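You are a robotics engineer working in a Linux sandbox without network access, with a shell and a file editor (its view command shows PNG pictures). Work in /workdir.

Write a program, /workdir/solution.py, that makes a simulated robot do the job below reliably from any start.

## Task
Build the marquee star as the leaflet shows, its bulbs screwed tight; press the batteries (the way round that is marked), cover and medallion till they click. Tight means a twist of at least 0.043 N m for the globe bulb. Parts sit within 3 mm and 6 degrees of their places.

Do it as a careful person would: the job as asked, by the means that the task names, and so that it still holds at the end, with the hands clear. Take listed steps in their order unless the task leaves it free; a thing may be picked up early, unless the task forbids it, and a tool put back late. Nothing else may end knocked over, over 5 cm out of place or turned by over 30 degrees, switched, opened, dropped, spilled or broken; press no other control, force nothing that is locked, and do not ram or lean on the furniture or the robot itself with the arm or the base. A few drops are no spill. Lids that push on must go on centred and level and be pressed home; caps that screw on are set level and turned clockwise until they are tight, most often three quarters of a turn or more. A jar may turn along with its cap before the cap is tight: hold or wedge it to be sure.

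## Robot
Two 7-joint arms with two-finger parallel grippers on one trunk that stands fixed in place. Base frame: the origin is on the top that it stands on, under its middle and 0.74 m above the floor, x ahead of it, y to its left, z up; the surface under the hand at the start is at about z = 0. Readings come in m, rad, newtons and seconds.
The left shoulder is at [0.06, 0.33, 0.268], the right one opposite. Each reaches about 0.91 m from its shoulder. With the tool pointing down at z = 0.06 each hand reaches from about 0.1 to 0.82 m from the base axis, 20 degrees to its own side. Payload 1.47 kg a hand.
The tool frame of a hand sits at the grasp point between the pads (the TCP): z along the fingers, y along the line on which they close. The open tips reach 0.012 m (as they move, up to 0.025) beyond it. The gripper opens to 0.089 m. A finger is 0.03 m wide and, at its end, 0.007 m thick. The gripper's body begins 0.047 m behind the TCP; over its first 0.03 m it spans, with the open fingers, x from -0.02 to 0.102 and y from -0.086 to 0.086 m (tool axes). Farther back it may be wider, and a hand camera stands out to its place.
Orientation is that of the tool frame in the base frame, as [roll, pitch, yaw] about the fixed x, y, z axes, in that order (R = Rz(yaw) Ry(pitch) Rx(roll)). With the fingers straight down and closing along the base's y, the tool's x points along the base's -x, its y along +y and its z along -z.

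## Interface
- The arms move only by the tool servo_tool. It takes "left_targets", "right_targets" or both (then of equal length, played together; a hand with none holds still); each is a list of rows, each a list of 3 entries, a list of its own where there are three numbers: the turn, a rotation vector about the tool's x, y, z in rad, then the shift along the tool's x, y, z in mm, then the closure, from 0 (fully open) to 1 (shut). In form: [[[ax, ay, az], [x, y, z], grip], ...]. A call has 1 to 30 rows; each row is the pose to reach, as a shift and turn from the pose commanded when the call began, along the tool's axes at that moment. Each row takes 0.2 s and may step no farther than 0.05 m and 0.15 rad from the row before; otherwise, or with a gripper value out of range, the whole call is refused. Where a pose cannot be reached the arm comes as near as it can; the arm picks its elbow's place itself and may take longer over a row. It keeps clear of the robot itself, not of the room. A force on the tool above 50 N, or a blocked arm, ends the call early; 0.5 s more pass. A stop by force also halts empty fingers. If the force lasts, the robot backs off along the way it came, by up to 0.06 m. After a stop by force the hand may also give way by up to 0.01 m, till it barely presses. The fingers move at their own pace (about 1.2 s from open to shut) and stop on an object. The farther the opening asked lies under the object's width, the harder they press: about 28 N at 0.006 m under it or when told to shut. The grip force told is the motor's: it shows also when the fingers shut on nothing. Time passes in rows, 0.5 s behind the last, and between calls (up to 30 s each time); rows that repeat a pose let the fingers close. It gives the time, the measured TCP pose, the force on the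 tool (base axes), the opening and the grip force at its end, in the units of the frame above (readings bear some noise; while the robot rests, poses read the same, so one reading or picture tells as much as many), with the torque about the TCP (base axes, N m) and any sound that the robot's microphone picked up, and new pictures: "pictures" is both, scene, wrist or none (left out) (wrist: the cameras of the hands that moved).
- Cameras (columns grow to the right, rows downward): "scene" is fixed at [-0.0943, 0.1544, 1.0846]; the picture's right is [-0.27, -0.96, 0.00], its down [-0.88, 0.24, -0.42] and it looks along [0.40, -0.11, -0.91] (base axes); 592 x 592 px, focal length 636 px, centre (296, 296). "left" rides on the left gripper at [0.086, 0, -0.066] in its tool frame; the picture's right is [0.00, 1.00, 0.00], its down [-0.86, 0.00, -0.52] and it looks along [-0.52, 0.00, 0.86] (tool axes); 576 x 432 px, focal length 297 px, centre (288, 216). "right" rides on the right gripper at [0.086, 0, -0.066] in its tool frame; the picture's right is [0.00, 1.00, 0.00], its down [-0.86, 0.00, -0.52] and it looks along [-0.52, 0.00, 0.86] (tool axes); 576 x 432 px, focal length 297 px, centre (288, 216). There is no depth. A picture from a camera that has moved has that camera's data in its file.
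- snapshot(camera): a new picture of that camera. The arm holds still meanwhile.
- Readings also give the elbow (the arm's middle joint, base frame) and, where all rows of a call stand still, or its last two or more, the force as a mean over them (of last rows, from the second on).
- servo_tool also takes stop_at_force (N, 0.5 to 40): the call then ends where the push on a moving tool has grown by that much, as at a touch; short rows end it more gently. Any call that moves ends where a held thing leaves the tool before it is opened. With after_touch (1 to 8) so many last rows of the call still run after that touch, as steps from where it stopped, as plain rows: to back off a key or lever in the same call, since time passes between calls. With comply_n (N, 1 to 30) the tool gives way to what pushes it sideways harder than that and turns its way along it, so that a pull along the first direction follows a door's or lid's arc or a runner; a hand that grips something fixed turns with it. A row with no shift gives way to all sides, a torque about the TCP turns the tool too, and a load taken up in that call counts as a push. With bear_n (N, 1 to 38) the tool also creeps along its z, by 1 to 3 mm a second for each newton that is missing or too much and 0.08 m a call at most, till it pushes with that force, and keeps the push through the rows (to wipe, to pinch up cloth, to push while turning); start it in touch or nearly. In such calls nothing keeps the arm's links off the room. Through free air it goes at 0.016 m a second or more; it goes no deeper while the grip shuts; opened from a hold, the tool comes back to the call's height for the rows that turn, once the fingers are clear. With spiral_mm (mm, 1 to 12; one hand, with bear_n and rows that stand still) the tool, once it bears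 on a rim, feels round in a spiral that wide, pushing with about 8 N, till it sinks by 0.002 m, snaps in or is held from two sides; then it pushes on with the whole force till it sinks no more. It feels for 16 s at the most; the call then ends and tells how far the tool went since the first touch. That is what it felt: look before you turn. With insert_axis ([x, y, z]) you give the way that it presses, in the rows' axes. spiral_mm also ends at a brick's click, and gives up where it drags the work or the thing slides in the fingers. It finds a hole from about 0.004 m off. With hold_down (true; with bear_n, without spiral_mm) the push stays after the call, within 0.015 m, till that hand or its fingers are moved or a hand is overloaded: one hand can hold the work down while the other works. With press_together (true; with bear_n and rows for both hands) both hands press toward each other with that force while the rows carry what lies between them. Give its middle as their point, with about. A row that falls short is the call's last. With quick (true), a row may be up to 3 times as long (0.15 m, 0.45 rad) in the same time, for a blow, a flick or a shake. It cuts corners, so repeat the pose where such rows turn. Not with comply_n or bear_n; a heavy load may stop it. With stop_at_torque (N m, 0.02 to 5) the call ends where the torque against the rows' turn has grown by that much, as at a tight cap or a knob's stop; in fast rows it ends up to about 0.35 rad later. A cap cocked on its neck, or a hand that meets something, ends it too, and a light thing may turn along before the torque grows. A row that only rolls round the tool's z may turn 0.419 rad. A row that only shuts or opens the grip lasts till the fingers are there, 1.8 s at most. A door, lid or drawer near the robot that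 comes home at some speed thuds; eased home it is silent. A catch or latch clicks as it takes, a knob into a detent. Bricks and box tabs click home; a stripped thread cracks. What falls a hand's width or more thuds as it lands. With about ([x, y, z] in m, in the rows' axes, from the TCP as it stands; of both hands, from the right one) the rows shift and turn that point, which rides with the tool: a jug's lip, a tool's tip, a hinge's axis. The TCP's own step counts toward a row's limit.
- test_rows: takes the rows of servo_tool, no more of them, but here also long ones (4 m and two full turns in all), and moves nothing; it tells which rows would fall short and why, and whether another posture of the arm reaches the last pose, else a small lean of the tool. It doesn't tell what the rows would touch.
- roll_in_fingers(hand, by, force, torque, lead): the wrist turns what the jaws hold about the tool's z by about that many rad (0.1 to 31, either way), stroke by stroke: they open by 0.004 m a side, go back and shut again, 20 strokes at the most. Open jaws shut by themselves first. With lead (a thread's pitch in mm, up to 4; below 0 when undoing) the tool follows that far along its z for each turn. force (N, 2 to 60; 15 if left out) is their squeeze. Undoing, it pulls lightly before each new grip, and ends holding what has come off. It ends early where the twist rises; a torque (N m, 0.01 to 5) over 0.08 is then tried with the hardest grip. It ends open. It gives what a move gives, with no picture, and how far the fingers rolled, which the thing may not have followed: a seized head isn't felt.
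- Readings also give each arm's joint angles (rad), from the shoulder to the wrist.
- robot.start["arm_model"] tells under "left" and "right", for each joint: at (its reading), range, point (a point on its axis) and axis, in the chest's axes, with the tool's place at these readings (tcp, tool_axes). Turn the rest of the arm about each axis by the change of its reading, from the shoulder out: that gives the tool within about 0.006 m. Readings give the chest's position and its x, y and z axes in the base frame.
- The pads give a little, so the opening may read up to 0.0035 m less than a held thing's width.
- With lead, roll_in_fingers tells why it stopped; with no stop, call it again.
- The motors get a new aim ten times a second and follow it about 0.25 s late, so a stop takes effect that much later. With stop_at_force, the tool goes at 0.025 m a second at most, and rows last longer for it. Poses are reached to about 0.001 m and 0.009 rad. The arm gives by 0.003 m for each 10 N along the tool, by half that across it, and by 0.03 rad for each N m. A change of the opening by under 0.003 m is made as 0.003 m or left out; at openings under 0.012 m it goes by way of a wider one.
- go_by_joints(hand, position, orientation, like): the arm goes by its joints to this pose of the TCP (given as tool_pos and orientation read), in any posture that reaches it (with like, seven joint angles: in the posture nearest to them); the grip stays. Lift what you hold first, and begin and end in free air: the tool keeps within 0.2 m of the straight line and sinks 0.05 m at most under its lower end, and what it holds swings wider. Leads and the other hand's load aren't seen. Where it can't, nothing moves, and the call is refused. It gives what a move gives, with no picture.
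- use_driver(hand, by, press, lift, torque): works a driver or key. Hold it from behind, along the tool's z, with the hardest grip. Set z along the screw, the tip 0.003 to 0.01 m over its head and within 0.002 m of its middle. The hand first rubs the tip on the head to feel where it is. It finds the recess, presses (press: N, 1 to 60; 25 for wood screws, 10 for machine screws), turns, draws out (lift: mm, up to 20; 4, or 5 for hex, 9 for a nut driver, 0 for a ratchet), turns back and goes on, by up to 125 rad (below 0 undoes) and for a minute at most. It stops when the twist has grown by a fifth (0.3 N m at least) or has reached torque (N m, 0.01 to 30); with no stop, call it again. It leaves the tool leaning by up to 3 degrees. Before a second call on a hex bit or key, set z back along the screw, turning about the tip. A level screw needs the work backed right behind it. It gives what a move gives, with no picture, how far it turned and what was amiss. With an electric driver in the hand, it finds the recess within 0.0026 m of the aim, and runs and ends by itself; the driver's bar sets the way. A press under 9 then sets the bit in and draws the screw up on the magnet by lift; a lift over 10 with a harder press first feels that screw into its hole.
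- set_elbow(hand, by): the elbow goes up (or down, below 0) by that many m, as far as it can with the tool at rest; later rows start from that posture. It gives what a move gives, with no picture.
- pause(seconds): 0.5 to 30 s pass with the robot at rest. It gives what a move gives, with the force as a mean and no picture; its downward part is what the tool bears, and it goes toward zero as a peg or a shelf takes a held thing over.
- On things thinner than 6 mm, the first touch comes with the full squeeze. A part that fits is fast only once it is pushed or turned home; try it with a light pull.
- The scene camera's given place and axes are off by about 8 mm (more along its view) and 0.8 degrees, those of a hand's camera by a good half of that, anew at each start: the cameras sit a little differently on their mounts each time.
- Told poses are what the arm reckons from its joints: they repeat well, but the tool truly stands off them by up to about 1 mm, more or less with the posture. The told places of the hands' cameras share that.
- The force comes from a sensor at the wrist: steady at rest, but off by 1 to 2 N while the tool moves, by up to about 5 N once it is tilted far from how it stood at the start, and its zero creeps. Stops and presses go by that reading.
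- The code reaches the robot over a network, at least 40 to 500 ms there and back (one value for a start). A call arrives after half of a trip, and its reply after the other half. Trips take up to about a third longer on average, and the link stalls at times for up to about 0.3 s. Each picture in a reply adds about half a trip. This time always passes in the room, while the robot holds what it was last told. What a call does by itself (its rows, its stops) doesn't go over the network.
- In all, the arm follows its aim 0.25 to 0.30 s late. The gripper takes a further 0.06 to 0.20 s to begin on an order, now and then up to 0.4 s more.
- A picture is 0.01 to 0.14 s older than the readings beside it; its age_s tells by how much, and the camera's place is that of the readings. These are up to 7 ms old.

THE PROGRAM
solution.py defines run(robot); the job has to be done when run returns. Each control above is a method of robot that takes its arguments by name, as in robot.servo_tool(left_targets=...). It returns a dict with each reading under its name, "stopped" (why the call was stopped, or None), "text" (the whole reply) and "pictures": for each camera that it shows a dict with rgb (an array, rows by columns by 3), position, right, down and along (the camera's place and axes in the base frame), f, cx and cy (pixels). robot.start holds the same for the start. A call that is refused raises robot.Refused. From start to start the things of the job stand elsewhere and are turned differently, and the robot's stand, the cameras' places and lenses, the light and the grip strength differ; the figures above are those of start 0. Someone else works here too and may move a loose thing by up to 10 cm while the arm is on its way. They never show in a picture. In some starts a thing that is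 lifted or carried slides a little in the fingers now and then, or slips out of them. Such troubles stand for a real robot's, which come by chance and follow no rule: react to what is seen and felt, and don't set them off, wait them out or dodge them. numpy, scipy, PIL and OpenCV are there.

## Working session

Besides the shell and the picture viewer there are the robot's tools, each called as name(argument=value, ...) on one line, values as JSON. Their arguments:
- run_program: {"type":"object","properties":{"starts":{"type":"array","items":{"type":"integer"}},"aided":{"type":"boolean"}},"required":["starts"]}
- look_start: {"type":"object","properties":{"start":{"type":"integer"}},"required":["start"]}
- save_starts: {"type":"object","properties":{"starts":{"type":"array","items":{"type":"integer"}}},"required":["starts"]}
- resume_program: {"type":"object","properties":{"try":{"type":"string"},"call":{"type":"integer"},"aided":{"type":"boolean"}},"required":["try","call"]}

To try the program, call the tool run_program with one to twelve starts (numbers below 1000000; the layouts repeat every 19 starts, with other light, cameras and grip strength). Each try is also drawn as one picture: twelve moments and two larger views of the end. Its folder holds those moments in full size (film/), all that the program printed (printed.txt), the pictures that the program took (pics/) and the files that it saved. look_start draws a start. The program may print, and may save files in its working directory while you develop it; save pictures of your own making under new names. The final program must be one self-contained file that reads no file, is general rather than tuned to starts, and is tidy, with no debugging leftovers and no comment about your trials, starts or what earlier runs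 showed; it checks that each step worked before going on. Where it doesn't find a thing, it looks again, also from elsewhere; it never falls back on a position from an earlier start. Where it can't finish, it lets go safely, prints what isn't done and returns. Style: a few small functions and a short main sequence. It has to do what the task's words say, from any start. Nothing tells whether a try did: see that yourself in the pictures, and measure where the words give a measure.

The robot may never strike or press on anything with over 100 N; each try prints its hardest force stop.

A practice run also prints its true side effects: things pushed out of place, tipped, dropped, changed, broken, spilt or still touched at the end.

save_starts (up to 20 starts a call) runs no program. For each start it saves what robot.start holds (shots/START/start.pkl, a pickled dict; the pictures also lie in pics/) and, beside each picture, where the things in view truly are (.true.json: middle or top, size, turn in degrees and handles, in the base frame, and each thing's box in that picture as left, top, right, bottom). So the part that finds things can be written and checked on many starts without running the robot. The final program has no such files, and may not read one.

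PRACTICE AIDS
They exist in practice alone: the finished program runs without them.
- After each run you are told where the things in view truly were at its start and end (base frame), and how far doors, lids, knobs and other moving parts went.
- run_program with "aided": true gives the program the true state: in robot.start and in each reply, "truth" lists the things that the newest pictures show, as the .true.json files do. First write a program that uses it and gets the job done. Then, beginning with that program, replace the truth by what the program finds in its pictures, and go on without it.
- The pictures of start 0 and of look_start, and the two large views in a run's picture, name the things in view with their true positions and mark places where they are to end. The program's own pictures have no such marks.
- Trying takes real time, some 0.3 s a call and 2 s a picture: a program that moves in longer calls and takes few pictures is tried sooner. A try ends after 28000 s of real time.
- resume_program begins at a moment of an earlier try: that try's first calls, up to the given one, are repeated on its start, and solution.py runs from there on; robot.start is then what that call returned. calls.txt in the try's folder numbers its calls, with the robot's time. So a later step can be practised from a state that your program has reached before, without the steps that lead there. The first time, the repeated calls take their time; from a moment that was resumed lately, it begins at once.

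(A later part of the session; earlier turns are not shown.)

run_program(starts=[143,144,145,146,147,148,149,150,151,152,153,154])

```text
start 143: the program ran to its end; ended at 1223 s after 808 calls; force stops 0; side effects: none; picture: runs/038_start143/film.png
truly, at the start (base frame, m): star shell middle [0.314, 0.177, 0.021], turned -90.0 degrees; star face middle [0.388, 0.489, 0.01], turned 97.0 degrees; battery middle [0.218, -0.045, 0.011], turned -92.0 degrees; battery middle [0.264, -0.047, 0.011], turned 88.0 degrees; battery cover middle [0.247, -0.24, 0.008], turned 117.0 degrees; globe bulb middle [0.305, -0.022, 0.023], turned 95.0 degrees; globe bulb middle [0.091, -0.098, 0.016], turned -108.0 degrees; globe bulb middle [0.11, 0.046, 0.016], turned -167.0 degrees; globe bulb middle [0.502, -0.17, 0.016], turned -63.0 degrees; globe bulb middle [0.373, -0.219, 0.016], turned -171.0 degrees; medallion middle [0.236, -0.127, 0.013], turned -173.0 degrees; bulb holder middle [0.382, -0.105, 0.01], turned -90.0 degrees; leaflet middle [0.634, 0.233, 0.133], turned -88.0 degrees; battery rest middle [0.241, -0.046, 0.004], turned -92.0 degrees
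truly, at the end (base frame, m): star shell middle [0.312, 0.179, 0.021], turned -92.0 degrees; star face middle [0.29, 0.172, 0.038], turned 124.0 degrees; globe bulb middle [0.243, 0.224, 0.051], turned 50.0 degrees; globe bulb middle [0.325, 0.247, 0.051], turned -180.0 degrees; globe bulb middle [0.319, 0.11, 0.051], turned -130.0 degrees; globe bulb middle [0.24, 0.139, 0.051], turned -163.0 degrees; globe bulb middle [0.371, 0.176, 0.051], turned -93.0 degrees; medallion middle [0.3, 0.179, 0.044], turned -136.0 degrees; battery rest middle [0.237, -0.047, 0.004], turned -90.0 degrees; bulb holder middle [0.382, -0.105, 0.01], turned -90.0 degrees; leaflet middle [0.634, 0.233, 0.133], turned -88.0 degrees
Not done: nothing

start 144: the program ran to its end; ended at 1473 s after 861 calls; force stops 0; side effects: none; picture: runs/038_start144/film.png
truly, at the start (base frame, m): star shell middle [0.314, 0.229, 0.021], turned -86.0 degrees; star face middle [0.216, 0.535, 0.01], turned 96.0 degrees; battery middle [0.116, 0.022, 0.011], turned -108.0 degrees; battery middle [0.16, 0.008, 0.011], turned 72.0 degrees; battery cover middle [0.052, -0.123, 0.008], turned 60.0 degrees; globe bulb middle [0.119, 0.111, 0.016], turned 1.0 degrees; globe bulb middle [0.44, 0.012, 0.016], turned -87.0 degrees; globe bulb middle [0.225, -0.125, 0.016], turned -85.0 degrees; globe bulb middle [0.33, -0.257, 0.016], turned 178.0 degrees; globe bulb middle [0.144, -0.209, 0.016], turned 26.0 degrees; medallion middle [0.23, -0.175, 0.013], turned -1.0 degrees; leaflet middle [0.591, 0.252, 0.133], turned -93.0 degrees; bulb holder middle [0.332, -0.055, 0.01], turned -90.0 degrees; battery rest middle [0.138, 0.015, 0.004], turned -108.0 degrees
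truly, at the end (base frame, m): star shell middle [0.312, 0.231, 0.021], turned -91.0 degrees; star face middle [0.303, 0.219, 0.038], turned -163.0 degrees; globe bulb middle [0.371, 0.23, 0.051], turned 64.0 degrees; globe bulb middle [0.322, 0.299, 0.051], turned -171.0 degrees; globe bulb middle [0.32, 0.162, 0.051], turned 119.0 degrees; globe bulb middle [0.24, 0.19, 0.051], turned 10.0 degrees; globe bulb middle [0.241, 0.274, 0.051], turned -106.0 degrees; medallion middle [0.299, 0.231, 0.044], turned 124.0 degrees; leaflet middle [0.591, 0.252, 0.133], turned -93.0 degrees; battery rest middle [0.137, 0.015, 0.004], turned -108.0 degrees; bulb holder middle [0.332, -0.056, 0.01], turned -90.0 degrees
Not done: nothing

start 145: the program ran to its end; ended at 1451 s after 796 calls; force stops 0; side effects: none; picture: runs/038_start145/film.png
truly, at the start (base frame, m): star shell middle [0.345, 0.151, 0.021], turned -88.0 degrees; star face middle [0.298, 0.502, 0.01], turned 84.0 degrees; battery middle [0.098, 0.036, 0.011], turned -74.0 degrees; battery middle [0.142, 0.048, 0.011], turned 106.0 degrees; battery cover middle [0.457, -0.294, 0.008], turned -81.0 degrees; globe bulb middle [0.115, 0.204, 0.016], turned -157.0 degrees; globe bulb middle [0.225, -0.224, 0.016], turned -20.0 degrees; globe bulb middle [0.234, -0.16, 0.016], turned -110.0 degrees; globe bulb middle [0.132, -0.137, 0.016], turned -95.0 degrees; medallion middle [0.101, -0.204, 0.013], turned 5.0 degrees; leaflet middle [0.598, 0.142, 0.133], turned -92.0 degrees; bulb holder middle [0.382, -0.105, 0.01], turned -90.0 degrees; d-shaped letter middle [0.376, -0.747, 0.008], turned -93.0 degrees; battery rest middle [0.12, 0.042, 0.004], turned -74.0 degrees
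truly, at the end (base frame, m): star shell middle [0.345, 0.151, 0.021], turned -95.0 degrees; star face middle [0.344, 0.15, 0.038], turned -95.0 degrees; globe bulb middle [0.36, 0.218, 0.051], turned 129.0 degrees; globe bulb middle [0.271, 0.115, 0.051], turned -146.0 degrees; globe bulb middle [0.404, 0.146, 0.051], turned 109.0 degrees; globe bulb middle [0.349, 0.082, 0.051], turned 136.0 degrees; globe bulb middle [0.278, 0.199, 0.051], turned 45.0 degrees; medallion middle [0.332, 0.151, 0.044], turned -91.0 degrees; leaflet middle [0.598, 0.142, 0.133], turned -92.0 degrees; battery rest middle [0.119, 0.042, 0.004], turned -74.0 degrees; bulb holder middle [0.38, -0.106, 0.01], turned -90.0 degrees
Not done: nothing

start 146: the program ran to its end; ended at 1414 s after 880 calls; force stops 0; side effects: none; picture: runs/038_start146/film.png
truly, at the start (base frame, m): star shell middle [0.288, 0.239, 0.021], turned -87.0 degrees; star face middle [0.118, 0.561, 0.01], turned -124.0 degrees; battery middle [0.169, 0.041, 0.011], turned -111.0 degrees; battery middle [0.212, 0.024, 0.011], turned 69.0 degrees; battery cover middle [0.512, -0.098, 0.008], turned 62.0 degrees; globe bulb middle [0.267, -0.183, 0.016], turned 63.0 degrees; globe bulb middle [0.082, 0.204, 0.016], turned 22.0 degrees; globe bulb middle [0.464, -0.234, 0.016], turned -126.0 degrees; globe bulb middle [0.2, -0.243, 0.016], turned 58.0 degrees; globe bulb middle [-0.018, -0.116, 0.016], turned -130.0 degrees; medallion middle [0.16, -0.064, 0.013], turned -124.0 degrees; leaflet middle [0.565, 0.247, 0.133], turned -79.0 degrees; bulb holder middle [0.332, -0.055, 0.01], turned -90.0 degrees; battery rest middle [0.19, 0.033, 0.004], turned -111.0 degrees
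truly, at the end (base frame, m): star shell middle [0.289, 0.24, 0.021], turned -91.0 degrees; star face middle [0.266, 0.234, 0.038], turned 125.0 degrees; globe bulb middle [0.348, 0.239, 0.051], turned -62.0 degrees; globe bulb middle [0.296, 0.172, 0.051], turned 140.0 degrees; globe bulb middle [0.217, 0.2, 0.051], turned -142.0 degrees; globe bulb middle [0.3, 0.309, 0.051], turned 19.0 degrees; globe bulb middle [0.219, 0.284, 0.051], turned 172.0 degrees; medallion middle [0.276, 0.241, 0.044], turned -76.0 degrees; battery rest middle [0.19, 0.033, 0.004], turned -111.0 degrees; leaflet middle [0.565, 0.247, 0.133], turned -79.0 degrees; bulb holder middle [0.332, -0.055, 0.01], turned -90.0 degrees
Not done: nothing

start 147: the program ran to its end; ended at 386 s after 336 calls; force stops 0; side effects: none; picture: runs/038_start147/film.png
truly, at the start (base frame, m): star shell middle [0.357, 0.206, 0.021], turned -88.0 degrees; star face middle [0.393, 0.531, 0.01], turned 5.0 degrees; battery middle [0.231, -0.005, 0.011], turned -100.0 degrees; battery middle [0.276, -0.013, 0.011], turned 80.0 degrees; battery cover middle [0.06, 0.111, 0.008], turned 173.0 degrees; globe bulb middle [0.529, -0.147, 0.016], turned -28.0 degrees; globe bulb middle [0.055, -0.089, 0.016], turned -11.0 degrees; globe bulb middle [0.166, 0.136, 0.016], turned 173.0 degrees; globe bulb middle [0.444, 0.002, 0.022], turned -22.0 degrees; globe bulb middle [0.327, -0.26, 0.016], turned 134.0 degrees; medallion middle [0.228, -0.27, 0.013], turned 44.0 degrees; bulb holder middle [0.375, -0.086, 0.01], turned -88.0 degrees; leaflet middle [0.643, 0.161, 0.133], turned -86.0 degrees; battery rest middle [0.253, -0.009, 0.004], turned -100.0 degrees
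truly, at the end (base frame, m): star shell middle [0.357, 0.206, 0.021], turned -88.0 degrees; star face middle [0.393, 0.531, 0.01], turned 5.0 degrees; battery middle [0.231, -0.005, 0.011], turned -100.0 degrees; battery middle [0.276, -0.013, 0.011], turned 80.0 degrees; battery cover middle [0.06, 0.111, 0.008], turned 173.0 degrees; globe bulb middle [0.529, -0.147, 0.016], turned -28.0 degrees; globe bulb middle [0.055, -0.089, 0.016], turned -11.0 degrees; globe bulb middle [0.166, 0.136, 0.016], turned 173.0 degrees; globe bulb middle [0.444, 0.002, 0.022], turned -22.0 degrees; globe bulb middle [0.327, -0.26, 0.016], turned 134.0 degrees; medallion middle [0.228, -0.27, 0.013], turned 44.0 degrees
Setback: can't find the leaflet
Setback: can't find the leaflet
Setback: can't find the leaflet
Setback: can't find the leaflet
Setback: can't find the leaflet
Setback: can't find the leaflet
Setback: can't find the leaflet
Setback: can't find the leaflet
Not done: battery, battery, cover, face, bulb, bulb, bulb, bulb, bulb, medallion

start 148: the program ran to its end; ended at 1995 s after 1065 calls; force stops 0; side effects: none; picture: runs/038_start148/film.png
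truly, at the start (base frame, m): star shell middle [0.295, 0.22, 0.021], turned -90.0 degrees; star face middle [0.269, 0.524, 0.01], turned -151.0 degrees; battery middle [0.163, 0.033, 0.011], turned -107.0 degrees; battery middle [0.207, 0.02, 0.011], turned 73.0 degrees; globe bulb middle [0.273, -0.274, 0.016], turned -86.0 degrees; globe bulb middle [0.252, -0.091, 0.022], turned 175.0 degrees; globe bulb middle [0.243, 0.051, 0.017], turned 169.0 degrees; globe bulb middle [0.414, 0.005, 0.016], turned -124.0 degrees; globe bulb middle [0.418, -0.122, 0.022], turned -4.0 degrees; medallion middle [0.169, -0.227, 0.013], turned -92.0 degrees; bulb holder middle [0.326, -0.05, 0.01], turned -80.0 degrees; leaflet middle [0.576, 0.305, 0.133], turned -83.0 degrees; battery rest middle [0.185, 0.026, 0.004], turned -107.0 degrees
truly, at the end (base frame, m): star shell middle [0.296, 0.22, 0.021], turned -96.0 degrees; star face middle [0.273, 0.216, 0.038], turned 120.0 degrees; globe bulb middle [0.221, 0.186, 0.051], turned 103.0 degrees; globe bulb middle [0.23, 0.27, 0.051], turned 62.0 degrees; globe bulb middle [0.313, 0.287, 0.051], turned 120.0 degrees; globe bulb middle [0.355, 0.214, 0.051], turned 73.0 degrees; globe bulb middle [0.298, 0.151, 0.051], turned -21.0 degrees; medallion middle [0.283, 0.222, 0.044], turned 176.0 degrees; battery rest middle [0.185, 0.026, 0.004], turned -107.0 degrees; leaflet middle [0.576, 0.305, 0.133], turned -83.0 degrees; bulb holder middle [0.327, -0.049, 0.01], turned -79.0 degrees
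Setback: the left arm can't get there
Setback: the left hand did not get there: stopped in row 3 (left hand): the held thing left the tool; the commanded pose is now the measured one
Not done: nothing

start 149: the program ran to its end; ended at 1184 s after 768 calls; force stops 0; side effects: none; picture: runs/038_start149/film.png
truly, at the start (base frame, m): star shell middle [0.319, 0.248, 0.021], turned 175.0 degrees; star face middle [0.216, 0.591, 0.01], turned -142.0 degrees; battery middle [0.218, -0.034, 0.011], turned -101.0 degrees; battery middle [0.263, -0.043, 0.011], turned 79.0 degrees; battery cover middle [0.11, 0.035, 0.008], turned -12.0 degrees; globe bulb middle [0.459, 0.02, 0.022], turned -32.0 degrees; globe bulb middle [0.135, -0.222, 0.016], turned 179.0 degrees; globe bulb middle [0.424, -0.215, 0.016], turned 18.0 degrees; globe bulb middle [0.131, -0.097, 0.016], turned -113.0 degrees; globe bulb middle [0.625, 0.005, 0.016], turned -4.0 degrees; medallion middle [0.296, -0.174, 0.013], turned 148.0 degrees; bulb holder middle [0.368, -0.027, 0.01], turned -96.0 degrees; battery rest middle [0.241, -0.038, 0.004], turned -101.0 degrees; leaflet middle [0.616, 0.332, 0.133], turned -99.0 degrees
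truly, at the end (base frame, m): star shell middle [0.32, 0.251, 0.021], turned 171.0 degrees; star face middle [0.321, 0.252, 0.038], turned 171.0 degrees; globe bulb middle [0.288, 0.328, 0.051], turned 56.0 degrees; globe bulb middle [0.311, 0.193, 0.051], turned 87.0 degrees; globe bulb middle [0.372, 0.315, 0.051], turned -30.0 degrees; globe bulb middle [0.386, 0.232, 0.051], turned 170.0 degrees; globe bulb middle [0.251, 0.252, 0.051], turned 77.0 degrees; medallion middle [0.323, 0.264, 0.044], turned -113.0 degrees; leaflet middle [0.616, 0.332, 0.133], turned -99.0 degrees; bulb holder middle [0.367, -0.027, 0.01], turned -96.0 degrees; battery rest middle [0.241, -0.039, 0.004], turned -101.0 degrees
Not done: nothing

start 150: the program ran to its end; ended at 1353 s after 758 calls; force stops 0; side effects: none; picture: runs/038_start150/film.png
truly, at the start (base frame, m): star shell middle [0.373, 0.17, 0.021], turned -90.0 degrees; star face middle [0.356, 0.475, 0.01], turned 1.0 degrees; battery middle [0.209, -0.018, 0.011], turned -106.0 degrees; battery middle [0.254, -0.031, 0.011], turned 74.0 degrees; battery cover middle [0.262, -0.145, 0.008], turned -14.0 degrees; globe bulb middle [0.194, 0.128, 0.016], turned -113.0 degrees; globe bulb middle [0.097, -0.056, 0.016], turned 149.0 degrees; globe bulb middle [0.358, -0.241, 0.016], turned -6.0 degrees; globe bulb middle [0.081, -0.179, 0.016], turned -135.0 degrees; globe bulb middle [0.545, -0.08, 0.016], turned 14.0 degrees; medallion middle [0.348, -0.335, 0.013], turned 118.0 degrees; leaflet middle [0.622, 0.174, 0.133], turned -91.0 degrees; bulb holder middle [0.382, -0.105, 0.01], turned -90.0 degrees; battery rest middle [0.232, -0.025, 0.004], turned -106.0 degrees
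truly, at the end (base frame, m): star shell middle [0.37, 0.168, 0.021], turned -97.0 degrees; star face middle [0.348, 0.178, 0.038], turned 47.0 degrees; globe bulb middle [0.294, 0.135, 0.051], turned 122.0 degrees; globe bulb middle [0.428, 0.16, 0.051], turned 133.0 degrees; globe bulb middle [0.37, 0.099, 0.051], turned 14.0 degrees; globe bulb middle [0.305, 0.219, 0.051], turned 163.0 degrees; globe bulb middle [0.388, 0.234, 0.051], turned 102.0 degrees; medallion middle [0.356, 0.17, 0.044], turned 38.0 degrees; leaflet middle [0.622, 0.174, 0.133], turned -91.0 degrees; battery rest middle [0.232, -0.025, 0.004], turned -106.0 degrees; bulb holder middle [0.382, -0.105, 0.01], turned -90.0 degrees
Not done: nothing

start 151: the program ran to its end; ended at 1646 s after 874 calls; force stops 0; side effects: none; picture: runs/038_start151/film.png
truly, at the start (base frame, m): star shell middle [0.371, 0.125, 0.021], turned -91.0 degrees; star face middle [0.328, 0.472, 0.01], turned -69.0 degrees; battery middle [0.145, -0.098, 0.011], turned -94.0 degrees; battery middle [0.191, -0.101, 0.011], turned 86.0 degrees; globe bulb middle [0.472, -0.242, 0.016], turned -126.0 degrees; globe bulb middle [0.168, 0.118, 0.016], turned -106.0 degrees; globe bulb middle [0.25, -0.214, 0.016], turned 52.0 degrees; globe bulb middle [0.476, -0.047, 0.016], turned 53.0 degrees; globe bulb middle [0.075, -0.147, 0.016], turned 10.0 degrees; medallion middle [0.376, -0.296, 0.013], turned 104.0 degrees; leaflet middle [0.631, 0.088, 0.133], turned -87.0 degrees; bulb holder middle [0.382, -0.155, 0.01], turned -90.0 degrees; battery rest middle [0.168, -0.1, 0.004], turned -94.0 degrees
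truly, at the end (base frame, m): star shell middle [0.373, 0.131, 0.021], turned -95.0 degrees; star face middle [0.365, 0.144, 0.038], turned -23.0 degrees; globe bulb middle [0.298, 0.096, 0.051], turned 135.0 degrees; globe bulb middle [0.376, 0.062, 0.051], turned -153.0 degrees; globe bulb middle [0.389, 0.198, 0.051], turned -104.0 degrees; globe bulb middle [0.306, 0.18, 0.051], turned 135.0 degrees; globe bulb middle [0.432, 0.125, 0.051], turned 31.0 degrees; medallion middle [0.36, 0.133, 0.044], turned 8.0 degrees; leaflet middle [0.631, 0.088, 0.133], turned -87.0 degrees; bulb holder middle [0.382, -0.155, 0.01], turned -90.0 degrees; battery rest middle [0.168, -0.1, 0.004], turned -94.0 degrees
Setback: the right arm can't get there
Not done: nothing

start 152: the program ran to its end; ended at 1365 s after 822 calls; force stops 0; side effects: none; picture: runs/038_start152/film.png
truly, at the start (base frame, m): star shell middle [0.345, 0.17, 0.021], turned -90.0 degrees; star face middle [0.335, 0.465, 0.01], turned -175.0 degrees; battery middle [0.171, -0.027, 0.011], turned -110.0 degrees; battery middle [0.215, -0.043, 0.011], turned 70.0 degrees; battery cover middle [0.249, -0.186, 0.008], turned 22.0 degrees; globe bulb middle [0.477, -0.29, 0.016], turned -126.0 degrees; globe bulb middle [0.108, -0.165, 0.016], turned -127.0 degrees; globe bulb middle [0.29, -0.367, 0.016], turned -95.0 degrees; globe bulb middle [0.381, 0.025, 0.022], turned 111.0 degrees; globe bulb middle [0.175, -0.326, 0.016], turned -114.0 degrees; medallion middle [0.597, -0.133, 0.013], turned 59.0 degrees; bulb holder middle [0.382, -0.105, 0.01], turned -90.0 degrees; leaflet middle [0.632, 0.203, 0.133], turned -83.0 degrees; battery rest middle [0.193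, -0.035, 0.004], turned -110.0 degrees
truly, at the end (base frame, m): star shell middle [0.347, 0.173, 0.021], turned -95.0 degrees; star face middle [0.34, 0.186, 0.038], turned -23.0 degrees; globe bulb middle [0.351, 0.104, 0.051], turned 16.0 degrees; globe bulb middle [0.273, 0.137, 0.051], turned 5.0 degrees; globe bulb middle [0.28, 0.221, 0.051], turned -50.0 degrees; globe bulb middle [0.362, 0.241, 0.051], turned -7.0 degrees; globe bulb middle [0.406, 0.169, 0.051], turned 68.0 degrees; medallion middle [0.335, 0.175, 0.044], turned 126.0 degrees; battery rest middle [0.194, -0.035, 0.004], turned -110.0 degrees; leaflet middle [0.632, 0.203, 0.133], turned -83.0 degrees; bulb holder middle [0.383, -0.1, 0.01], turned -89.0 degrees
Not done: nothing

start 153: the program ran to its end; ended at 1205 s after 742 calls; force stops 0; side effects: none; picture: runs/038_start153/film.png
truly, at the start (base frame, m): star shell middle [0.296, -0.151, 0.021], turned -91.0 degrees; star face middle [0.213, 0.129, 0.01], turned -97.0 degrees; battery middle [0.218, -0.355, 0.011], turned -88.0 degrees; battery middle [0.264, -0.353, 0.011], turned 92.0 degrees; battery cover middle [0.207, -0.472, 0.008], turned -132.0 degrees; globe bulb middle [0.498, -0.33, 0.016], turned -107.0 degrees; globe bulb middle [0.214, -0.641, 0.016], turned -72.0 degrees; globe bulb middle [0.522, -0.465, 0.016], turned 122.0 degrees; globe bulb middle [0.412, -0.372, 0.036], turned -90.0 degrees; globe bulb middle [0.517, -0.41, 0.016], turned -157.0 degrees; medallion middle [0.324, -0.552, 0.013], turned 28.0 degrees; leaflet middle [0.555, -0.021, 0.133], turned -87.0 degrees
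truly, at the end (base frame, m): star shell middle [0.296, -0.148, 0.021], turned -94.0 degrees; star face middle [0.273, -0.153, 0.038], turned 122.0 degrees; battery middle [0.298, -0.148, 0.013], turned -93.0 degrees; battery middle [0.268, -0.146, 0.013], turned -94.0 degrees; globe bulb middle [0.222, -0.185, 0.051], turned 136.0 degrees; globe bulb middle [0.355, -0.151, 0.051], turned 125.0 degrees; globe bulb middle [0.228, -0.101, 0.051], turned 93.0 degrees; globe bulb middle [0.31, -0.08, 0.051], turned 149.0 degrees; globe bulb middle [0.301, -0.217, 0.051], turned 155.0 degrees; medallion middle [0.283, -0.147, 0.044], turned -101.0 degrees; battery rest middle [0.242, -0.354, 0.004], turned -88.0 degrees; leaflet middle [0.555, -0.021, 0.133], turned -87.0 degrees; bulb holder middle [0.382, -0.405, 0.01], turned -90.0 degrees
Not done: nothing

start 154: the program ran to its end; ended at 1323 s after 842 calls; force stops 0; side effects: none; picture: runs/038_start154/film.png
truly, at the start (base frame, m): star shell middle [0.292, 0.251, 0.021], turned 9.0 degrees; star face middle [0.233, 0.551, 0.01], turned -164.0 degrees; battery middle [0.178, 0.024, 0.011], turned -81.0 degrees; battery middle [0.223, 0.031, 0.011], turned 99.0 degrees; battery cover middle [0.204, -0.096, 0.008], turned -33.0 degrees; globe bulb middle [0.211, -0.189, 0.016], turned -31.0 degrees; globe bulb middle [0.027, 0.133, 0.016], turned 129.0 degrees; globe bulb middle [0.322, -0.278, 0.016], turned 3.0 degrees; globe bulb middle [0.445, -0.111, 0.016], turned -74.0 degrees; globe bulb middle [0.083, -0.183, 0.016], turned 95.0 degrees; medallion middle [0.098, -0.11, 0.013], turned 156.0 degrees; leaflet middle [0.588, 0.318, 0.133], turned -88.0 degrees;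 bulb holder middle [0.332, -0.055, 0.01], turned -90.0 degrees; battery rest middle [0.201, 0.027, 0.004], turned -81.0 degrees
truly, at the end (base frame, m): star shell middle [0.293, 0.252, 0.021], turned 4.0 degrees; star face middle [0.282, 0.242, 0.038], turned 76.0 degrees; globe bulb middle [0.34, 0.184, 0.051], turned -51.0 degrees; globe bulb middle [0.361, 0.266, 0.051], turned -105.0 degrees; globe bulb middle [0.289, 0.311, 0.051], turned -80.0 degrees; globe bulb middle [0.256, 0.179, 0.051], turned 85.0 degrees; globe bulb middle [0.224, 0.257, 0.051], turned 177.0 degrees; medallion middle [0.294, 0.239, 0.044], turned -115.0 degrees; battery rest middle [0.199, 0.027, 0.004], turned -81.0 degrees; leaflet middle [0.588, 0.318, 0.133], turned -88.0 degrees; bulb holder middle [0.332, -0.055, 0.01], turned -90.0 degrees
Not done: nothing
```

```bash
cd /workdir && ls runs/038_start147 runs/038_start147/pics | head -60; cat runs/038_start147/printed.txt; grep -n -i "leaflet" src/*.py
```

```text
runs/038_start147:
calls.txt
film
film.png
pics
printed.txt
solution.py

runs/038_start147/pics:
000_left.json
000_left.png
000_right.json
000_right.png
000_scene.json
000_scene.png
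007_left.json
007_left.png
010_left.json
010_left.png
013_left.json
013_left.png
017_left.json
017_left.png
021_right.json
021_right.png
025_right.json
025_right.png
028_right.json
028_right.png
032_right.json
032_right.png
037_left.json
037_left.png
040_left.json
040_left.png
043_left.json
043_left.png
047_left.json
047_left.png
050_left.json
050_left.png
054_left.json
054_left.png
057_left.json
057_left.png
062_right.json
062_right.png
065_right.json
065_right.png
068_right.json
068_right.png
072_right.json
072_right.png
075_right.json
075_right.png
079_right.json
079_right.png
082_right.json
082_right.png
087_left.json
Setback: can't find the leaflet
Setback: can't find the leaflet
Setback: can't find the leaflet
Setback: can't find the leaflet
Setback: can't find the leaflet
Setback: can't find the leaflet
Setback: can't find the leaflet
Setback: can't find the leaflet
Not done: battery, battery, cover, face, bulb, bulb, bulb, bulb, bulb, medallion
src/c_parts.py:135:def leaflet_plane(across, up):
src/c_parts.py:140:LEAFLET = Kind(
src/c_parts.py:141:    "leaflet",
src/c_parts.py:142:    spheres(np.vstack([leaflet_plane(np.linspace(-.205, .205, 29), np.linspace(.005, .26, 20)),
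src/c_parts.py:145:    [("table", False, leaflet_plane((-0.02, 0.02), (0.02, 0.05))),
src/c_parts.py:146:     ("white", True, leaflet_plane(np.linspace(-0.2, 0.2, 9), 0.007)),
src/c_parts.py:147:     ("white", True, leaflet_plane((-0.203, 0.203), np.linspace(0.02, 0.25, 5))),
src/c_parts.py:148:     ("table", False, leaflet_plane(np.linspace(-0.18, 0.18, 4), (0.05, 0.15, 0.24))),
src/c_parts.py:150:     ("table", True, leaflet_plane((-0.225, 0.225), (0.0, 0.015)))],
src/c_parts.py:240:# Where the parts lie in the shell before they are pressed or screwed home, in the order of the leaflet.
src/d_vision.py:35:    """A hand camera's picture, with the pixels that the robot itself or the leaflet covers."""
src/f_world.py:44:        if kind not in (LEAFLET, SHELL, HOLDER, REST, FACE):
src/f_world.py:73:        for leaflet in self.all(LEAFLET):
src/f_world.py:74:            view.hide(leaflet.solid()[:, :3])
src/f_world.py:207:    """Finds the table and the leaflet, which stands at its back."""
src/f_world.py:214:    leaflet = find_one(world, views, LEAFLET)
src/f_world.py:215:    world.things = [Thing(LEAFLET, leaflet)]
src/f_world.py:216:    axes = (leaflet @ turn(z=np.linspace(-0.45, 0.45, 91)))[:, :3, :3]
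src/f_world.py:226:    world.things = [*world.all(LEAFLET), world.shell]
src/f_world.py:266:    world.things, complete = [*world.all(LEAFLET), world.shell], True
src/f_world.py:319:    if not world.all(LEAFLET):
```

View /workdir/runs/038_start147/film.png

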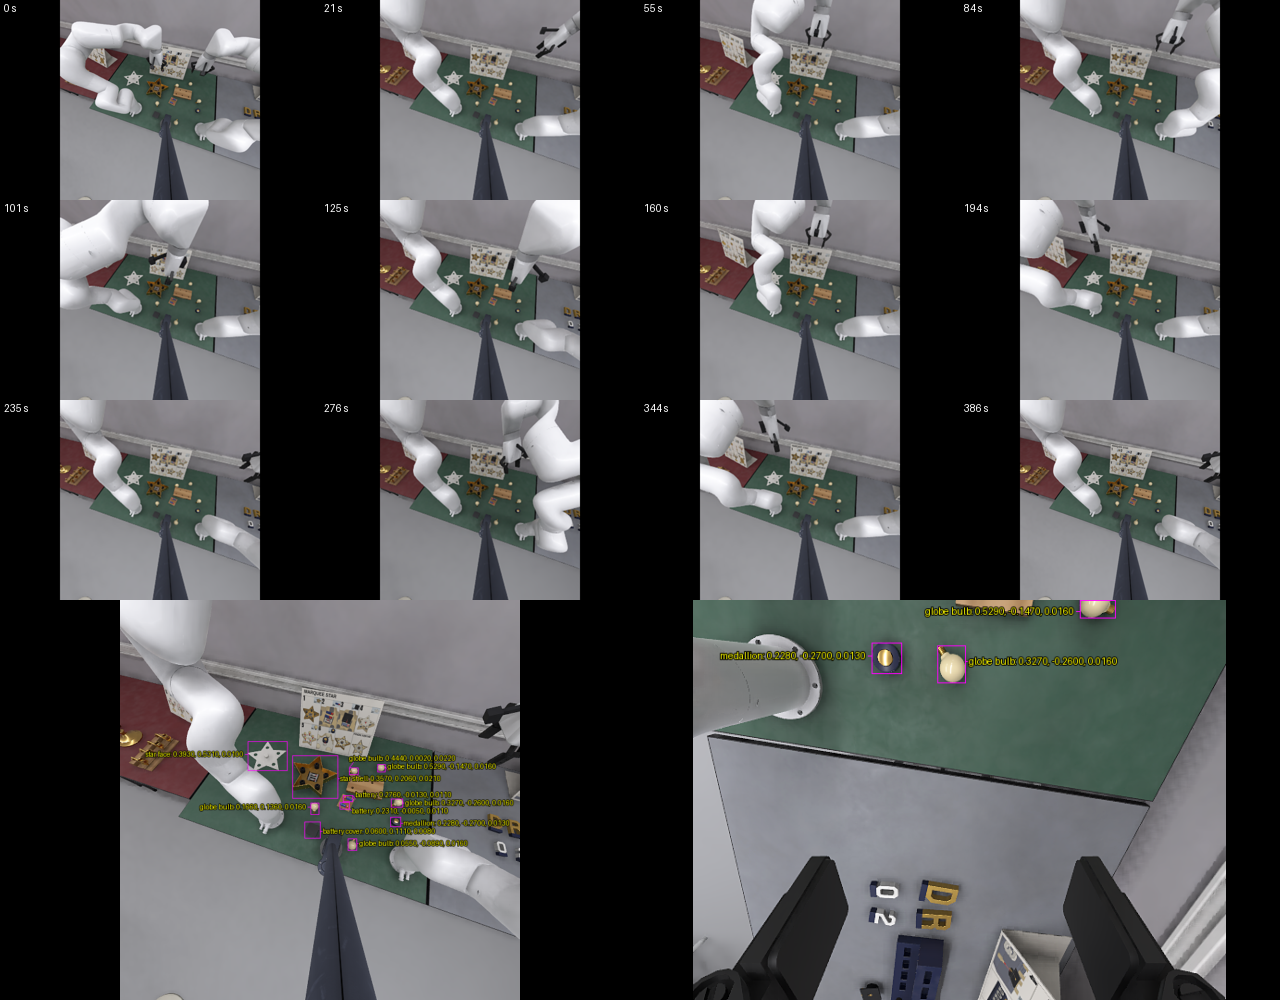

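```bash
cd /workdir && sed -n 130,156p src/c_parts.py; sed -n 1,135p src/d_vision.py; sed -n 175,335p src/f_world.py
```

```text
    return replace(kind, solid=spheres(apply(rest, kind.solid[:, :3])), probes=probes, turns=turns, edges=turned_edges,
                   twins=np.eye(4)[None], ways=ways, tilt=1.1, margin=0.035, tolerance=2, rest=rest)


def leaflet_plane(across, up):
    points = grid(0, across, up)
    return points + vectors(x=0.55 * points[:, 2])


LEAFLET = Kind(
    "leaflet",
    spheres(np.vstack([leaflet_plane(np.linspace(-.205, .205, 29), np.linspace(.005, .26, 20)),
                       grid(np.linspace(0.01, 0.19, 13), (-0.205, 0.205), 0),
                       grid(0.19, (-0.205, 0.205), np.linspace(0, 0.05, 5))]), 0.008),
    [("table", False, leaflet_plane((-0.02, 0.02), (0.02, 0.05))),
     ("white", True, leaflet_plane(np.linspace(-0.2, 0.2, 9), 0.007)),
     ("white", True, leaflet_plane((-0.203, 0.203), np.linspace(0.02, 0.25, 5))),
     ("table", False, leaflet_plane(np.linspace(-0.18, 0.18, 4), (0.05, 0.15, 0.24))),
     ("table", True, grid(-0.012, np.linspace(-0.2, 0.2, 9), 0)),
     ("table", True, leaflet_plane((-0.225, 0.225), (0.0, 0.015)))],
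    0.014, around(72), margin=0.05)
SHELL = Kind(
    "shell",
    spheres(np.vstack([*(sides(star(0.133, 0.0665, z), 0.005)[0] for z in (0.041, 0.027, 0.013)),
                       star(0.1335, 0.066, 0.041), copies(ring(0.0085, 0.035, 10), SOCKETS),
                       copies(ring(0.0135, 0.027, 14), SOCKETS),
# ---------------------------------------------------------------- seeing

def ramp(value, off, on):
    return np.clip((value - off) / (on - off), 0, 1)


def balanced(rgb):
    """The picture, scaled so that the green table top has one fixed colour."""
    image = rgb.astype(np.float32) + 4
    pixels = cv2.blur(image, (5, 5))[::4, ::4].reshape(-1, 3)
    green = (pixels[:, 1] > 1.12 * pixels[:, 0]) & (pixels[:, 1] > 1.05 * pixels[:, 2]) & (pixels[:, 1] > 33)
    table = np.median(pixels[green], 0) if green.mean() > 0.01 else np.float32((70, 91, 77))
    return image / table * np.float32((0.77, 1, 0.85))


def colours(image):
    """How light each pixel is, and how well it matches each named colour, from 0 to 1."""
    red, green, blue = cv2.split(cv2.GaussianBlur(image, (0, 0), 0.7))
    u, v, light = np.log(red / green), np.log(blue / green), np.maximum(red, green)
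    pale = ramp(u, -0.13, -0.06) * ramp(u, 0.17, 0.12)
    return {"light": light,
            "table": ramp(u, -0.1, -0.17) * ramp(v, 0.05, -0.03) * ramp(v, -0.5, -0.35),
            "white": pale * ramp(v, -0.18, -0.11) * ramp(v, 0.15, 0.08) * ramp(light, 1.0, 1.4),
            "cream": pale * ramp(v, -0.5, -0.38) * ramp(v, -0.07, -0.14) * ramp(light, 0.7, 1.0),
            "wood": ramp(u, 0.1, 0.16) * ramp(v, -0.62, -0.5) * ramp(v, -0.1, -0.18) * ramp(light, 0.95, 1.25),
            "gold": ramp(u, -0.1, 0.02) * ramp(v, -0.33, -0.5),
            "brass": ramp(v, -0.15, -1.3),
            "warm": ramp(u, -0.02, 0.06) * ramp(v, -0.1, -0.25),
            "dark": ramp(u, -0.15, -0.07) * ramp(v, -0.25, -0.12) * ramp(v, 0.2, 0.1) * ramp(light, 1.2, 0.95),
            "blue": ramp(v, 0.04, 0.13) * ramp(u, 0.4, 0.25) * ramp(light, 1.6, 1.25),
            "red": ramp(u, 0.35, 0.6) * ramp(v, -0.45, -0.25)}


class View:
    """A hand camera's picture, with the pixels that the robot itself or the leaflet covers."""

    def __init__(self, picture, arm):
        axes = np.array([picture["right"], picture["down"], picture["along"]]).T
        self.told = frame(picture["position"], Rotation.from_matrix(axes).as_rotvec())
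        self.arm, self.tool = arm, arm.pose
        self.focal, self.centre = picture["f"], np.array([picture["cx"], picture["cy"]]) - 0.5
        self.image = balanced(picture["rgb"])
        self.colours = colours(self.image)
        self.open = np.zeros(self.image.shape[:2], np.uint8)
        self.open[2:-2, 2:-2] = 1
        fingers = hand_boxes(arm.width)[:4] + arm.doubt * np.array([[-1], [1]])
        for box in corners(fingers):
            self.hide(apply(self.tool, box))

    @property
    def camera(self):
        return self.told @ self.arm.mount

    def pixels(self, local):
        """Where points that are given in the camera's frame lie in the picture."""
        return local[..., :2] / np.maximum(local[..., 2:], 0.005) * self.focal + self.centre

    def hide(self, points):
        outline = cv2.convexHull(self.pixels(apply(inv(self.camera), points)).clip(-9e3, 9e3).astype(np.int32))
        cv2.fillConvexPoly(self.open, outline, 0)

    def hide_spheres(self, balls):
        local = apply(inv(self.camera), balls[:, :3])
        for centre, pixel, radius in zip(local, self.pixels(local), balls[:, 3]):
            if centre[2] > radius + 0.01 and abs(pixel).max() < 2000:
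                size = self.focal * radius / centre[2] * (norm(centre) / centre[2]) ** 0.5
                cv2.circle(self.open, (round(pixel[0]), round(pixel[1])), round(size), 0, -1)

    def index(self, pixels):
        height, width = self.open.shape
        return np.clip(pixels[..., 1] + 0.5, 0, height - 1).astype(int), np.clip(pixels[..., 0] + 0.5, 0, width - 1).astype(int)

    def probe(self, colour, points):
        """The colour's strength at points of the room, and the weight of each: 0 where it can't be seen."""
        local = (points - spot(self.camera)) @ self.camera[:3, :3]
        index = self.index(self.pixels(local))
        return self.colours[colour][index], self.open[index] * (0.2 / np.maximum(local[..., 2], 0.1)) ** 2

    def edges(self, kind, pose, reach):
        """Finds a model's edges (posed in the camera's frame): model points, pixels found and edge normals."""
        found, steps = [], np.arange(-reach - 2, reach + 2.1, 0.5)
        for points, directions, inside in kind.edges(spot(inv(pose))):
            pixels = self.pixels(apply(pose, points))
            along = unit(self.pixels(apply(pose, points + 1e-4 * unit(directions))) - pixels)
            normals = np.c_[-along[:, 1], along[:, 0]]
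            strips = (pixels[:, None, None] + normals[:, None, None] * steps[:, None]
                      + along[:, None, None] * np.array([-1, 0, 1])[:, None, None])
            profiles = np.stack([ndimage.map_coordinates(channel, [strips[..., 1], strips[..., 0]], order=1).mean(1)
                                 for channel in cv2.split(self.image)], -1)
            slopes = -2 * ndimage.gaussian_filter1d(profiles, 1.2, axis=1, order=1)
            strength = norm(slopes, axis=2) / 1.7 if inside is None else slopes @ inside
            rows, peak = np.arange(len(points)), (strength * np.exp(-(steps / reach) ** 2 / 2))[:, 3:-3].argmax(1) + 3
            peak = peak + (strength[rows, peak + 1] > strength[rows, peak]) - (strength[rows, peak - 1] > strength[rows, peak])
            before, top, after = (strength[rows, peak + k] for k in (-1, 0, 1))
            offsets = steps[peak] + 0.25 * np.clip((before - after) / np.minimum(before - 2 * top + after, -1e-6), -1, 1)
            edge = pixels + normals * offsets[:, None]
            shown = (self.open[self.index(pixels)] & self.open[self.index(edge)]) > 0
            edge[(top < 0.035) | (top < before) | (top < after)] = np.nan
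            found.append((points[shown], edge[shown], normals[shown]))
        return [np.vstack(part) for part in zip(*found)]


HEIGHTS = np.linspace(-1, 1, 10000)
DIRECTIONS = vectors(*np.sqrt(1 - HEIGHTS ** 2) * [f(2.39996 * np.arange(10000)) for f in (np.cos, np.sin)], HEIGHTS)


def share(views, colour, points):
    """The colour's strength at the points over all views; 0.5 where no view shows them."""
    strength, weight = np.swapaxes([view.probe(colour, points) for view in views], 0, 1)
    return ((strength * weight).sum(0) + 0.005) / (weight.sum(0) + 0.01)


def likeness(views, probes, poses):
    """How well the pictures match the probes at each pose, from 0 to 1."""
    total = 1.0
    for colour, present, points in probes:
        strength = share(views, colour, apply(poses, points)).mean(-1)
        total = total * (0.05 + 0.95 * (strength if present else 1 - strength))
    return total ** (1 / len(probes))


def nudged(pose, axes, change):
    """The pose after shifts and turns (six numbers) along the given axes, about its own origin."""
    pivot = frame(spot(pose), rotvec(axes))
    return pivot @ frame(change[..., :3], change[..., 3:6]) @ inv(pivot) @ pose


def settle(views, probes, pose, spread, axes=np.eye(4)):
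    """Climbs to the nearby pose that matches the probes best; returns it and its likeness."""
    random, spread = np.random.default_rng(0), np.asarray(spread, float)
    middle, width = np.zeros(6), np.ones(6)
    for _ in range(6):
        trials = np.vstack([middle, middle + width * random.normal(size=(300, 6))]) * (spread > 0)
        scores = likeness(views, probes, nudged(pose, axes, trials * spread))
        best = trials[np.argsort(0.004 * (trials ** 2).sum(1) - scores)[:30]]

def inspect(world, thing, yaw=0.0):
    return locate(world, go_close(world, thing, yaw), thing)


def look_around(world, stations):
    views = []
    for arm, side in zip(world.arms, (1, -1)):
        for x, y, yaw, lean in stations:
            pose = viewpoint((x, side * y, 0.5), side * yaw, lean)
            if travel(world, arm, pose, pose):
                views.append(world.look(arm))
    return views


def find_one(world, views, kind):
    found = search(views, kind, world.places(kind), 4)
    if not found or found[0][1] < 0.6:
        raise Setback(f"can't find the {kind.name}")
    return found[0][0]


def fence(world, top, axes):
    """Keeps the arms off the wall behind the table, its rail, and whatever stands on the tables to either side."""
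    back, low, high = axes[:, 0], (top @ axes).min(0), (top @ axes).max(0)
    world.bounds = np.array([[0, 0, -2, -0.002], [-1, 0, 0, 0.36], [*back, high[0] + 0.025], [*back[:2], -0.12, high[0] - 0.031]])
    beyond = np.array([0.115, 0.2, 0.29])
    block = grid(np.arange(low[0], high[0], 0.06), np.r_[low[1] - beyond, high[1] + beyond], (0.03, 0.12, 0.21))
    world.beside = spheres(block @ axes.T, 0.07)


def find_room(world, views):
    """Finds the table and the leaflet, which stands at its back."""
    x, y = np.arange(-0.3, 1.1, 0.01), np.arange(-1, 1, 0.01)
    cells = grid(x, y, 0)
    green = share(views, "table", cells).reshape(len(y), len(x)) > 0.6
    labels = ndimage.label(ndimage.binary_opening(green, iterations=2))[0].ravel()
    top = cells[labels == np.bincount(labels)[1:].argmax() + 1]
    world.table, world.covered = ConvexHull(top[:, :2]).equations, cells[~green.ravel()]
    leaflet = find_one(world, views, LEAFLET)
    world.things = [Thing(LEAFLET, leaflet)]
    axes = (leaflet @ turn(z=np.linspace(-0.45, 0.45, 91)))[:, :3, :3]
    fence(world, top, axes[np.ptp(top @ axes[..., :2], axis=1).prod(1).argmin()])
    for view in views:
        world.mask(view)


def find_shell(world, views):
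    pose = find_one(world, views, SHELL)
    world.shell = world.shell or Thing(SHELL, pose)
    world.shell.pose = oriented(views, world.shell, pose)
    world.things = [*world.all(LEAFLET), world.shell]


def candidates(world, views, kind, count):
    """Things of a kind with how well their colours and edges fit; if it has been handled, also fallen over."""
    for posture in POSTURES.get(kind, [kind]) if kind in world.handled else [kind]:
        for pose, _ in search(views, posture, world.places(posture), count, world.taken(kind)):
            for guess in [oriented(views, Thing(kind, pose), pose)] if posture is kind else pose @ turn(z=around(4)):
                thing, score = Thing(posture, guess), likeness(views, posture.probes, guess)
                if score > 0.62:
                    thing.pose, support = outline(world, views, thing, guess, 0.003) if kind.edges else (guess, 0.55)
                    yield score + support / 2, thing


def askew(world, views, kind):
    """Parts of a kind that may have fallen into the shell and lie at any slant, with how well they fit."""
    span, rolls = np.arange(-0.07, 0.07, kind.step), kind is not BATTERY
    places = grid(span, span, spot(SEATS[kind])[0, 2] + np.array([-0.008, 0.003, 0.014])) + spot(world.shell.pose)
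    leans = combine(turn(z=(0, np.pi / 2) if kind is COVER else 0), turn(y=(0, 0.35, -0.35)))
    spread = np.array([0.004, 0.004, 0.004, 0.2 * rolls, 0.2, 0.1])
    for posture in POSTURES.get(kind, [kind]):
        for guess in (guess for pose, _ in search(views, posture, places) for guess in pose @ leans):
            guess = settle(views, posture.probes, guess, spread, guess)[0]
            pose, support = refine(views, posture, guess, 0.6 * spread, guess, (12, 8, 5, 3, 2, 2))
            mounted = norm(world.taken(kind) - spot(pose), axis=1).min() < 0.012
            if not mounted and (posture is not COVER or open_ends(views, pose) > 0):
                yield likeness(views, posture.probes, pose) + support / 2, Thing(posture, pose)


def best_of(rated, count):
    """So many of the things that fit well, the best ones that lie apart."""
    found = []
    for merit, thing in sorted(rated if count else [], key=lambda entry: -entry[0]):
        if merit > 1 and all(norm(spot(thing.pose) - spot(other.pose)) > 0.02 for other in found):
            found.append(thing)
    return found[:count]


def find_parts(world, views):
    """Finds what is still loose; returns whether all of it was found."""
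    world.things, complete = [*world.all(LEAFLET), world.shell], True
    for kind, count in NEEDED:
        count -= len(world.shell.seats(kind))
        found = best_of(candidates(world, views, kind, count), count)
        world.things += found
        complete &= len(found) == count
    return complete


def close_views(world, things):
    """Pictures of the things from as many of four sides as a hand can get to."""
    views = []
    for thing, yaw in product(things, around(4)):
        with suppress(Setback):
            views.append(world.look(go_close(world, thing, yaw)))
    if not views:
        raise Setback("can't get a close look")
    return views


def examine(world, kind):
    """Tells from close by how the loose parts of a kind lie, on the table or in the shell."""
    loose = [thing for thing in world.things if thing.kind.name == kind.name]
    outside = [thing for thing in loose if norm(spot(thing.pose) - spot(world.shell.pose)) > 0.07]
    views, count = close_views(world, [world.shell, *outside]), len(SEATS[kind]) - len(world.shell.seats(kind))
    world.things = [thing for thing in world.things if thing not in loose]
    world.things += best_of([*candidates(world, views, kind, count), *askew(world, views, kind)], count) or loose


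def calibrate(world, arm):
    """Finds how the arm's camera really sits, from views of the shell's rim with the wrist turned."""
    shell, views = world.shell, []
    first = np.arctan2(*(spot(shell.pose) - arm.chain.shoulder)[1::-1])
    for yaw, height in zip(first + np.array([0.7, 2.3, 3.9, 5.5]), (0.17, 0.11, 0.17, 0.11)):
        vantage(world, arm, spot(shell.pose @ shift(z=0.042)), height, yaw)
        views.append(world.look(arm))
    guess = settle(views, SHELL.probes, shell.pose, (0.008, 0.008, 0, 0, 0, 0.05))[0]

    def placed(change):
        return guess @ frame((*change[6:8], 0), (0, 0, change[8]))

    change, support = fit_edges(
        views, SHELL, lambda change: [inv(view.told @ frame(change[:3], change[3:6])) @ placed(change) for view in views],
        (*[0.005] * 3, *[0.012] * 3, 0.006, 0.006, 0.05), (20, 14, 10, 7, 5, 3, 2, 2))
    if support < 0.7:
        raise Setback("the views of the shell don't agree")
    arm.mount, arm.doubt = frame(change[:3], change[3:6]), 0.001
    shell.pose = oriented(views, shell, placed(change))


def survey(world, stations):
    """Finds everything anew with the hands' cameras; the first time, also calibrates them."""
    views = look_around(world, stations)
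    if not world.all(LEAFLET):
        find_room(world, views)
    find_shell(world, views)
    for arm in reversed(world.arms):
        if arm.doubt > 0.001:
            calibrate(world, arm)
    if not find_parts(world, views) and stations == SURVEY:
        find_parts(world, views + look_around(world, SECOND_LOOK))
```

```bash
cd /workdir && ls tmp/*.py dev/*.py shots | head -150; cat tmp/surv.py; head -60 runs/038_start147/calls.txt | cut -c1-160
```

```text
dev/base0.py
dev/build.py
dev/drop.py
dev/exp0.py
dev/exp_med.py
dev/exp_touch.py
dev/fake.py
dev/flip.py
dev/hooks.py
dev/kin0.py
dev/lib.py
dev/main_survey.py
dev/rec.py
dev/replay.py
dev/res.py
dev/vis0.py
tmp/bt0.py
tmp/bt1.py
tmp/bt2.py
tmp/bt3.py
tmp/bv0.py
tmp/bv1.py
tmp/c.py
tmp/col.py
tmp/cv1.py
tmp/cv2_.py
tmp/cv3.py
tmp/dbg1.py
tmp/dm.py
tmp/dry.py
tmp/e.py
tmp/e1.py
tmp/e2.py
tmp/e3.py
tmp/e4.py
tmp/e5.py
tmp/e6.py
tmp/final_a.py
tmp/final_b.py
tmp/final_c.py
tmp/final_d.py
tmp/final_e.py
tmp/final_f.py
tmp/g1.py
tmp/hb0.py
tmp/hb1.py
tmp/hf.py
tmp/k1.py
tmp/k2.py
tmp/k3.py
tmp/k4.py
tmp/k5.py
tmp/l3.py
tmp/lay.py
tmp/lf0.py
tmp/lf1.py
tmp/lf2.py
tmp/lf3.py
tmp/meas1.py
tmp/meas2.py
tmp/meas3.py
tmp/meas4.py
tmp/meas5.py
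tmp/mklay.py
tmp/mon.py
tmp/mont.py
tmp/pv.py
tmp/q1.py
tmp/sc.py
tmp/sub.py
tmp/surv.py
tmp/t.py
tmp/t1.py
tmp/t10.py
tmp/t11.py
tmp/t12.py
tmp/t13.py
tmp/t14.py
tmp/t15.py
tmp/t16.py
tmp/t17.py
tmp/t18.py
tmp/t19.py
tmp/t2.py
tmp/t3.py
tmp/t4.py
tmp/t5.py
tmp/t6.py
tmp/t7.py
tmp/t8.py
tmp/t9.py
tmp/truth.py
tmp/v.py
tmp/w1.py
tmp/w2.py
tmp/w3.py
tmp/w4.py
tmp/w5.py
tmp/w6.py
tmp/w7.py
tmp/w8.py
tmp/x1.py
tmp/x2.py
tmp/x3.py
tmp/x4.py
tmp/x5.py
tmp/x6.py
tmp/x7.py
tmp/y1.py
tmp/y2.py
tmp/y3.py
tmp/y4.py
tmp/y5.py
tmp/y6.py
tmp/y7.py
tmp/y8.py
tmp/z1.py
tmp/z2.py
tmp/z3.py
tmp/z4.py
tmp/z5.py
tmp/z6.py

shots:
0
1
10
11
116
117
119
12
120
122
124
125
13
133
14
142
15
16
17
18
2
3
4
5
6
66
# where in a hook-free run the surveys begin
import sys,glob,os,json
for run in sys.argv[1:]:
    fs=sorted((int(os.path.basename(f).split('_')[0]),f) for f in glob.glob(run+'/pics/*.json') if '/000_' not in f)
    calls=[(int(l.split()[0]),float(l.split()[1])) for l in open(run+'/calls.txt') if 'snapshot' in l]
    far=[abs(json.load(open(f))['position'][2]-.5)<.02 for k,f in fs]
    print(run,[(calls[i],calls[i-1]) for i in range(1,len(far)) if far[i] and not far[i-1]])
1 1.6 s servo_tool
2 3.0 s servo_tool
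3 5.0 s go_by_joints
4 7.0 s go_by_joints
5 7.1 s test_rows
6 7.1 s snapshot
7 8.6 s go_by_joints
8 8.7 s test_rows
9 8.7 s snapshot
10 10.8 s go_by_joints
11 10.8 s test_rows
12 10.9 s snapshot
13 15.7 s go_by_joints
14 15.7 s test_rows
15 15.8 s snapshot
16 18.7 s go_by_joints
17 20.6 s go_by_joints
18 20.6 s test_rows
19 20.7 s snapshot
20 22.2 s go_by_joints
21 22.2 s test_rows
22 22.3 s snapshot
23 23.8 s go_by_joints
24 23.9 s test_rows
25 23.9 s snapshot
26 28.9 s go_by_joints
27 28.9 s test_rows
28 29.0 s snapshot
29 31.9 s go_by_joints
30 37.2 s go_by_joints
31 37.2 s test_rows
32 37.3 s snapshot
33 38.7 s go_by_joints
34 38.7 s test_rows
35 38.8 s snapshot
36 40.2 s go_by_joints
37 40.2 s test_rows
38 40.3 s snapshot
39 45.1 s go_by_joints
40 45.2 s test_rows
41 45.2 s snapshot
42 48.0 s go_by_joints
43 48.1 s test_rows
44 48.1 s snapshot
45 55.0 s go_by_joints
46 55.1 s test_rows
47 55.1 s snapshot
48 57.1 s go_by_joints
49 57.2 s test_rows
50 57.2 s snapshot
51 59.5 s go_by_joints
52 64.8 s go_by_joints
53 64.8 s test_rows
54 64.9 s snapshot
55 66.4 s go_by_joints
56 66.4 s test_rows
57 66.5 s snapshot
58 68.6 s go_by_joints
59 68.7 s test_rows
60 68.7 s snapshot
```

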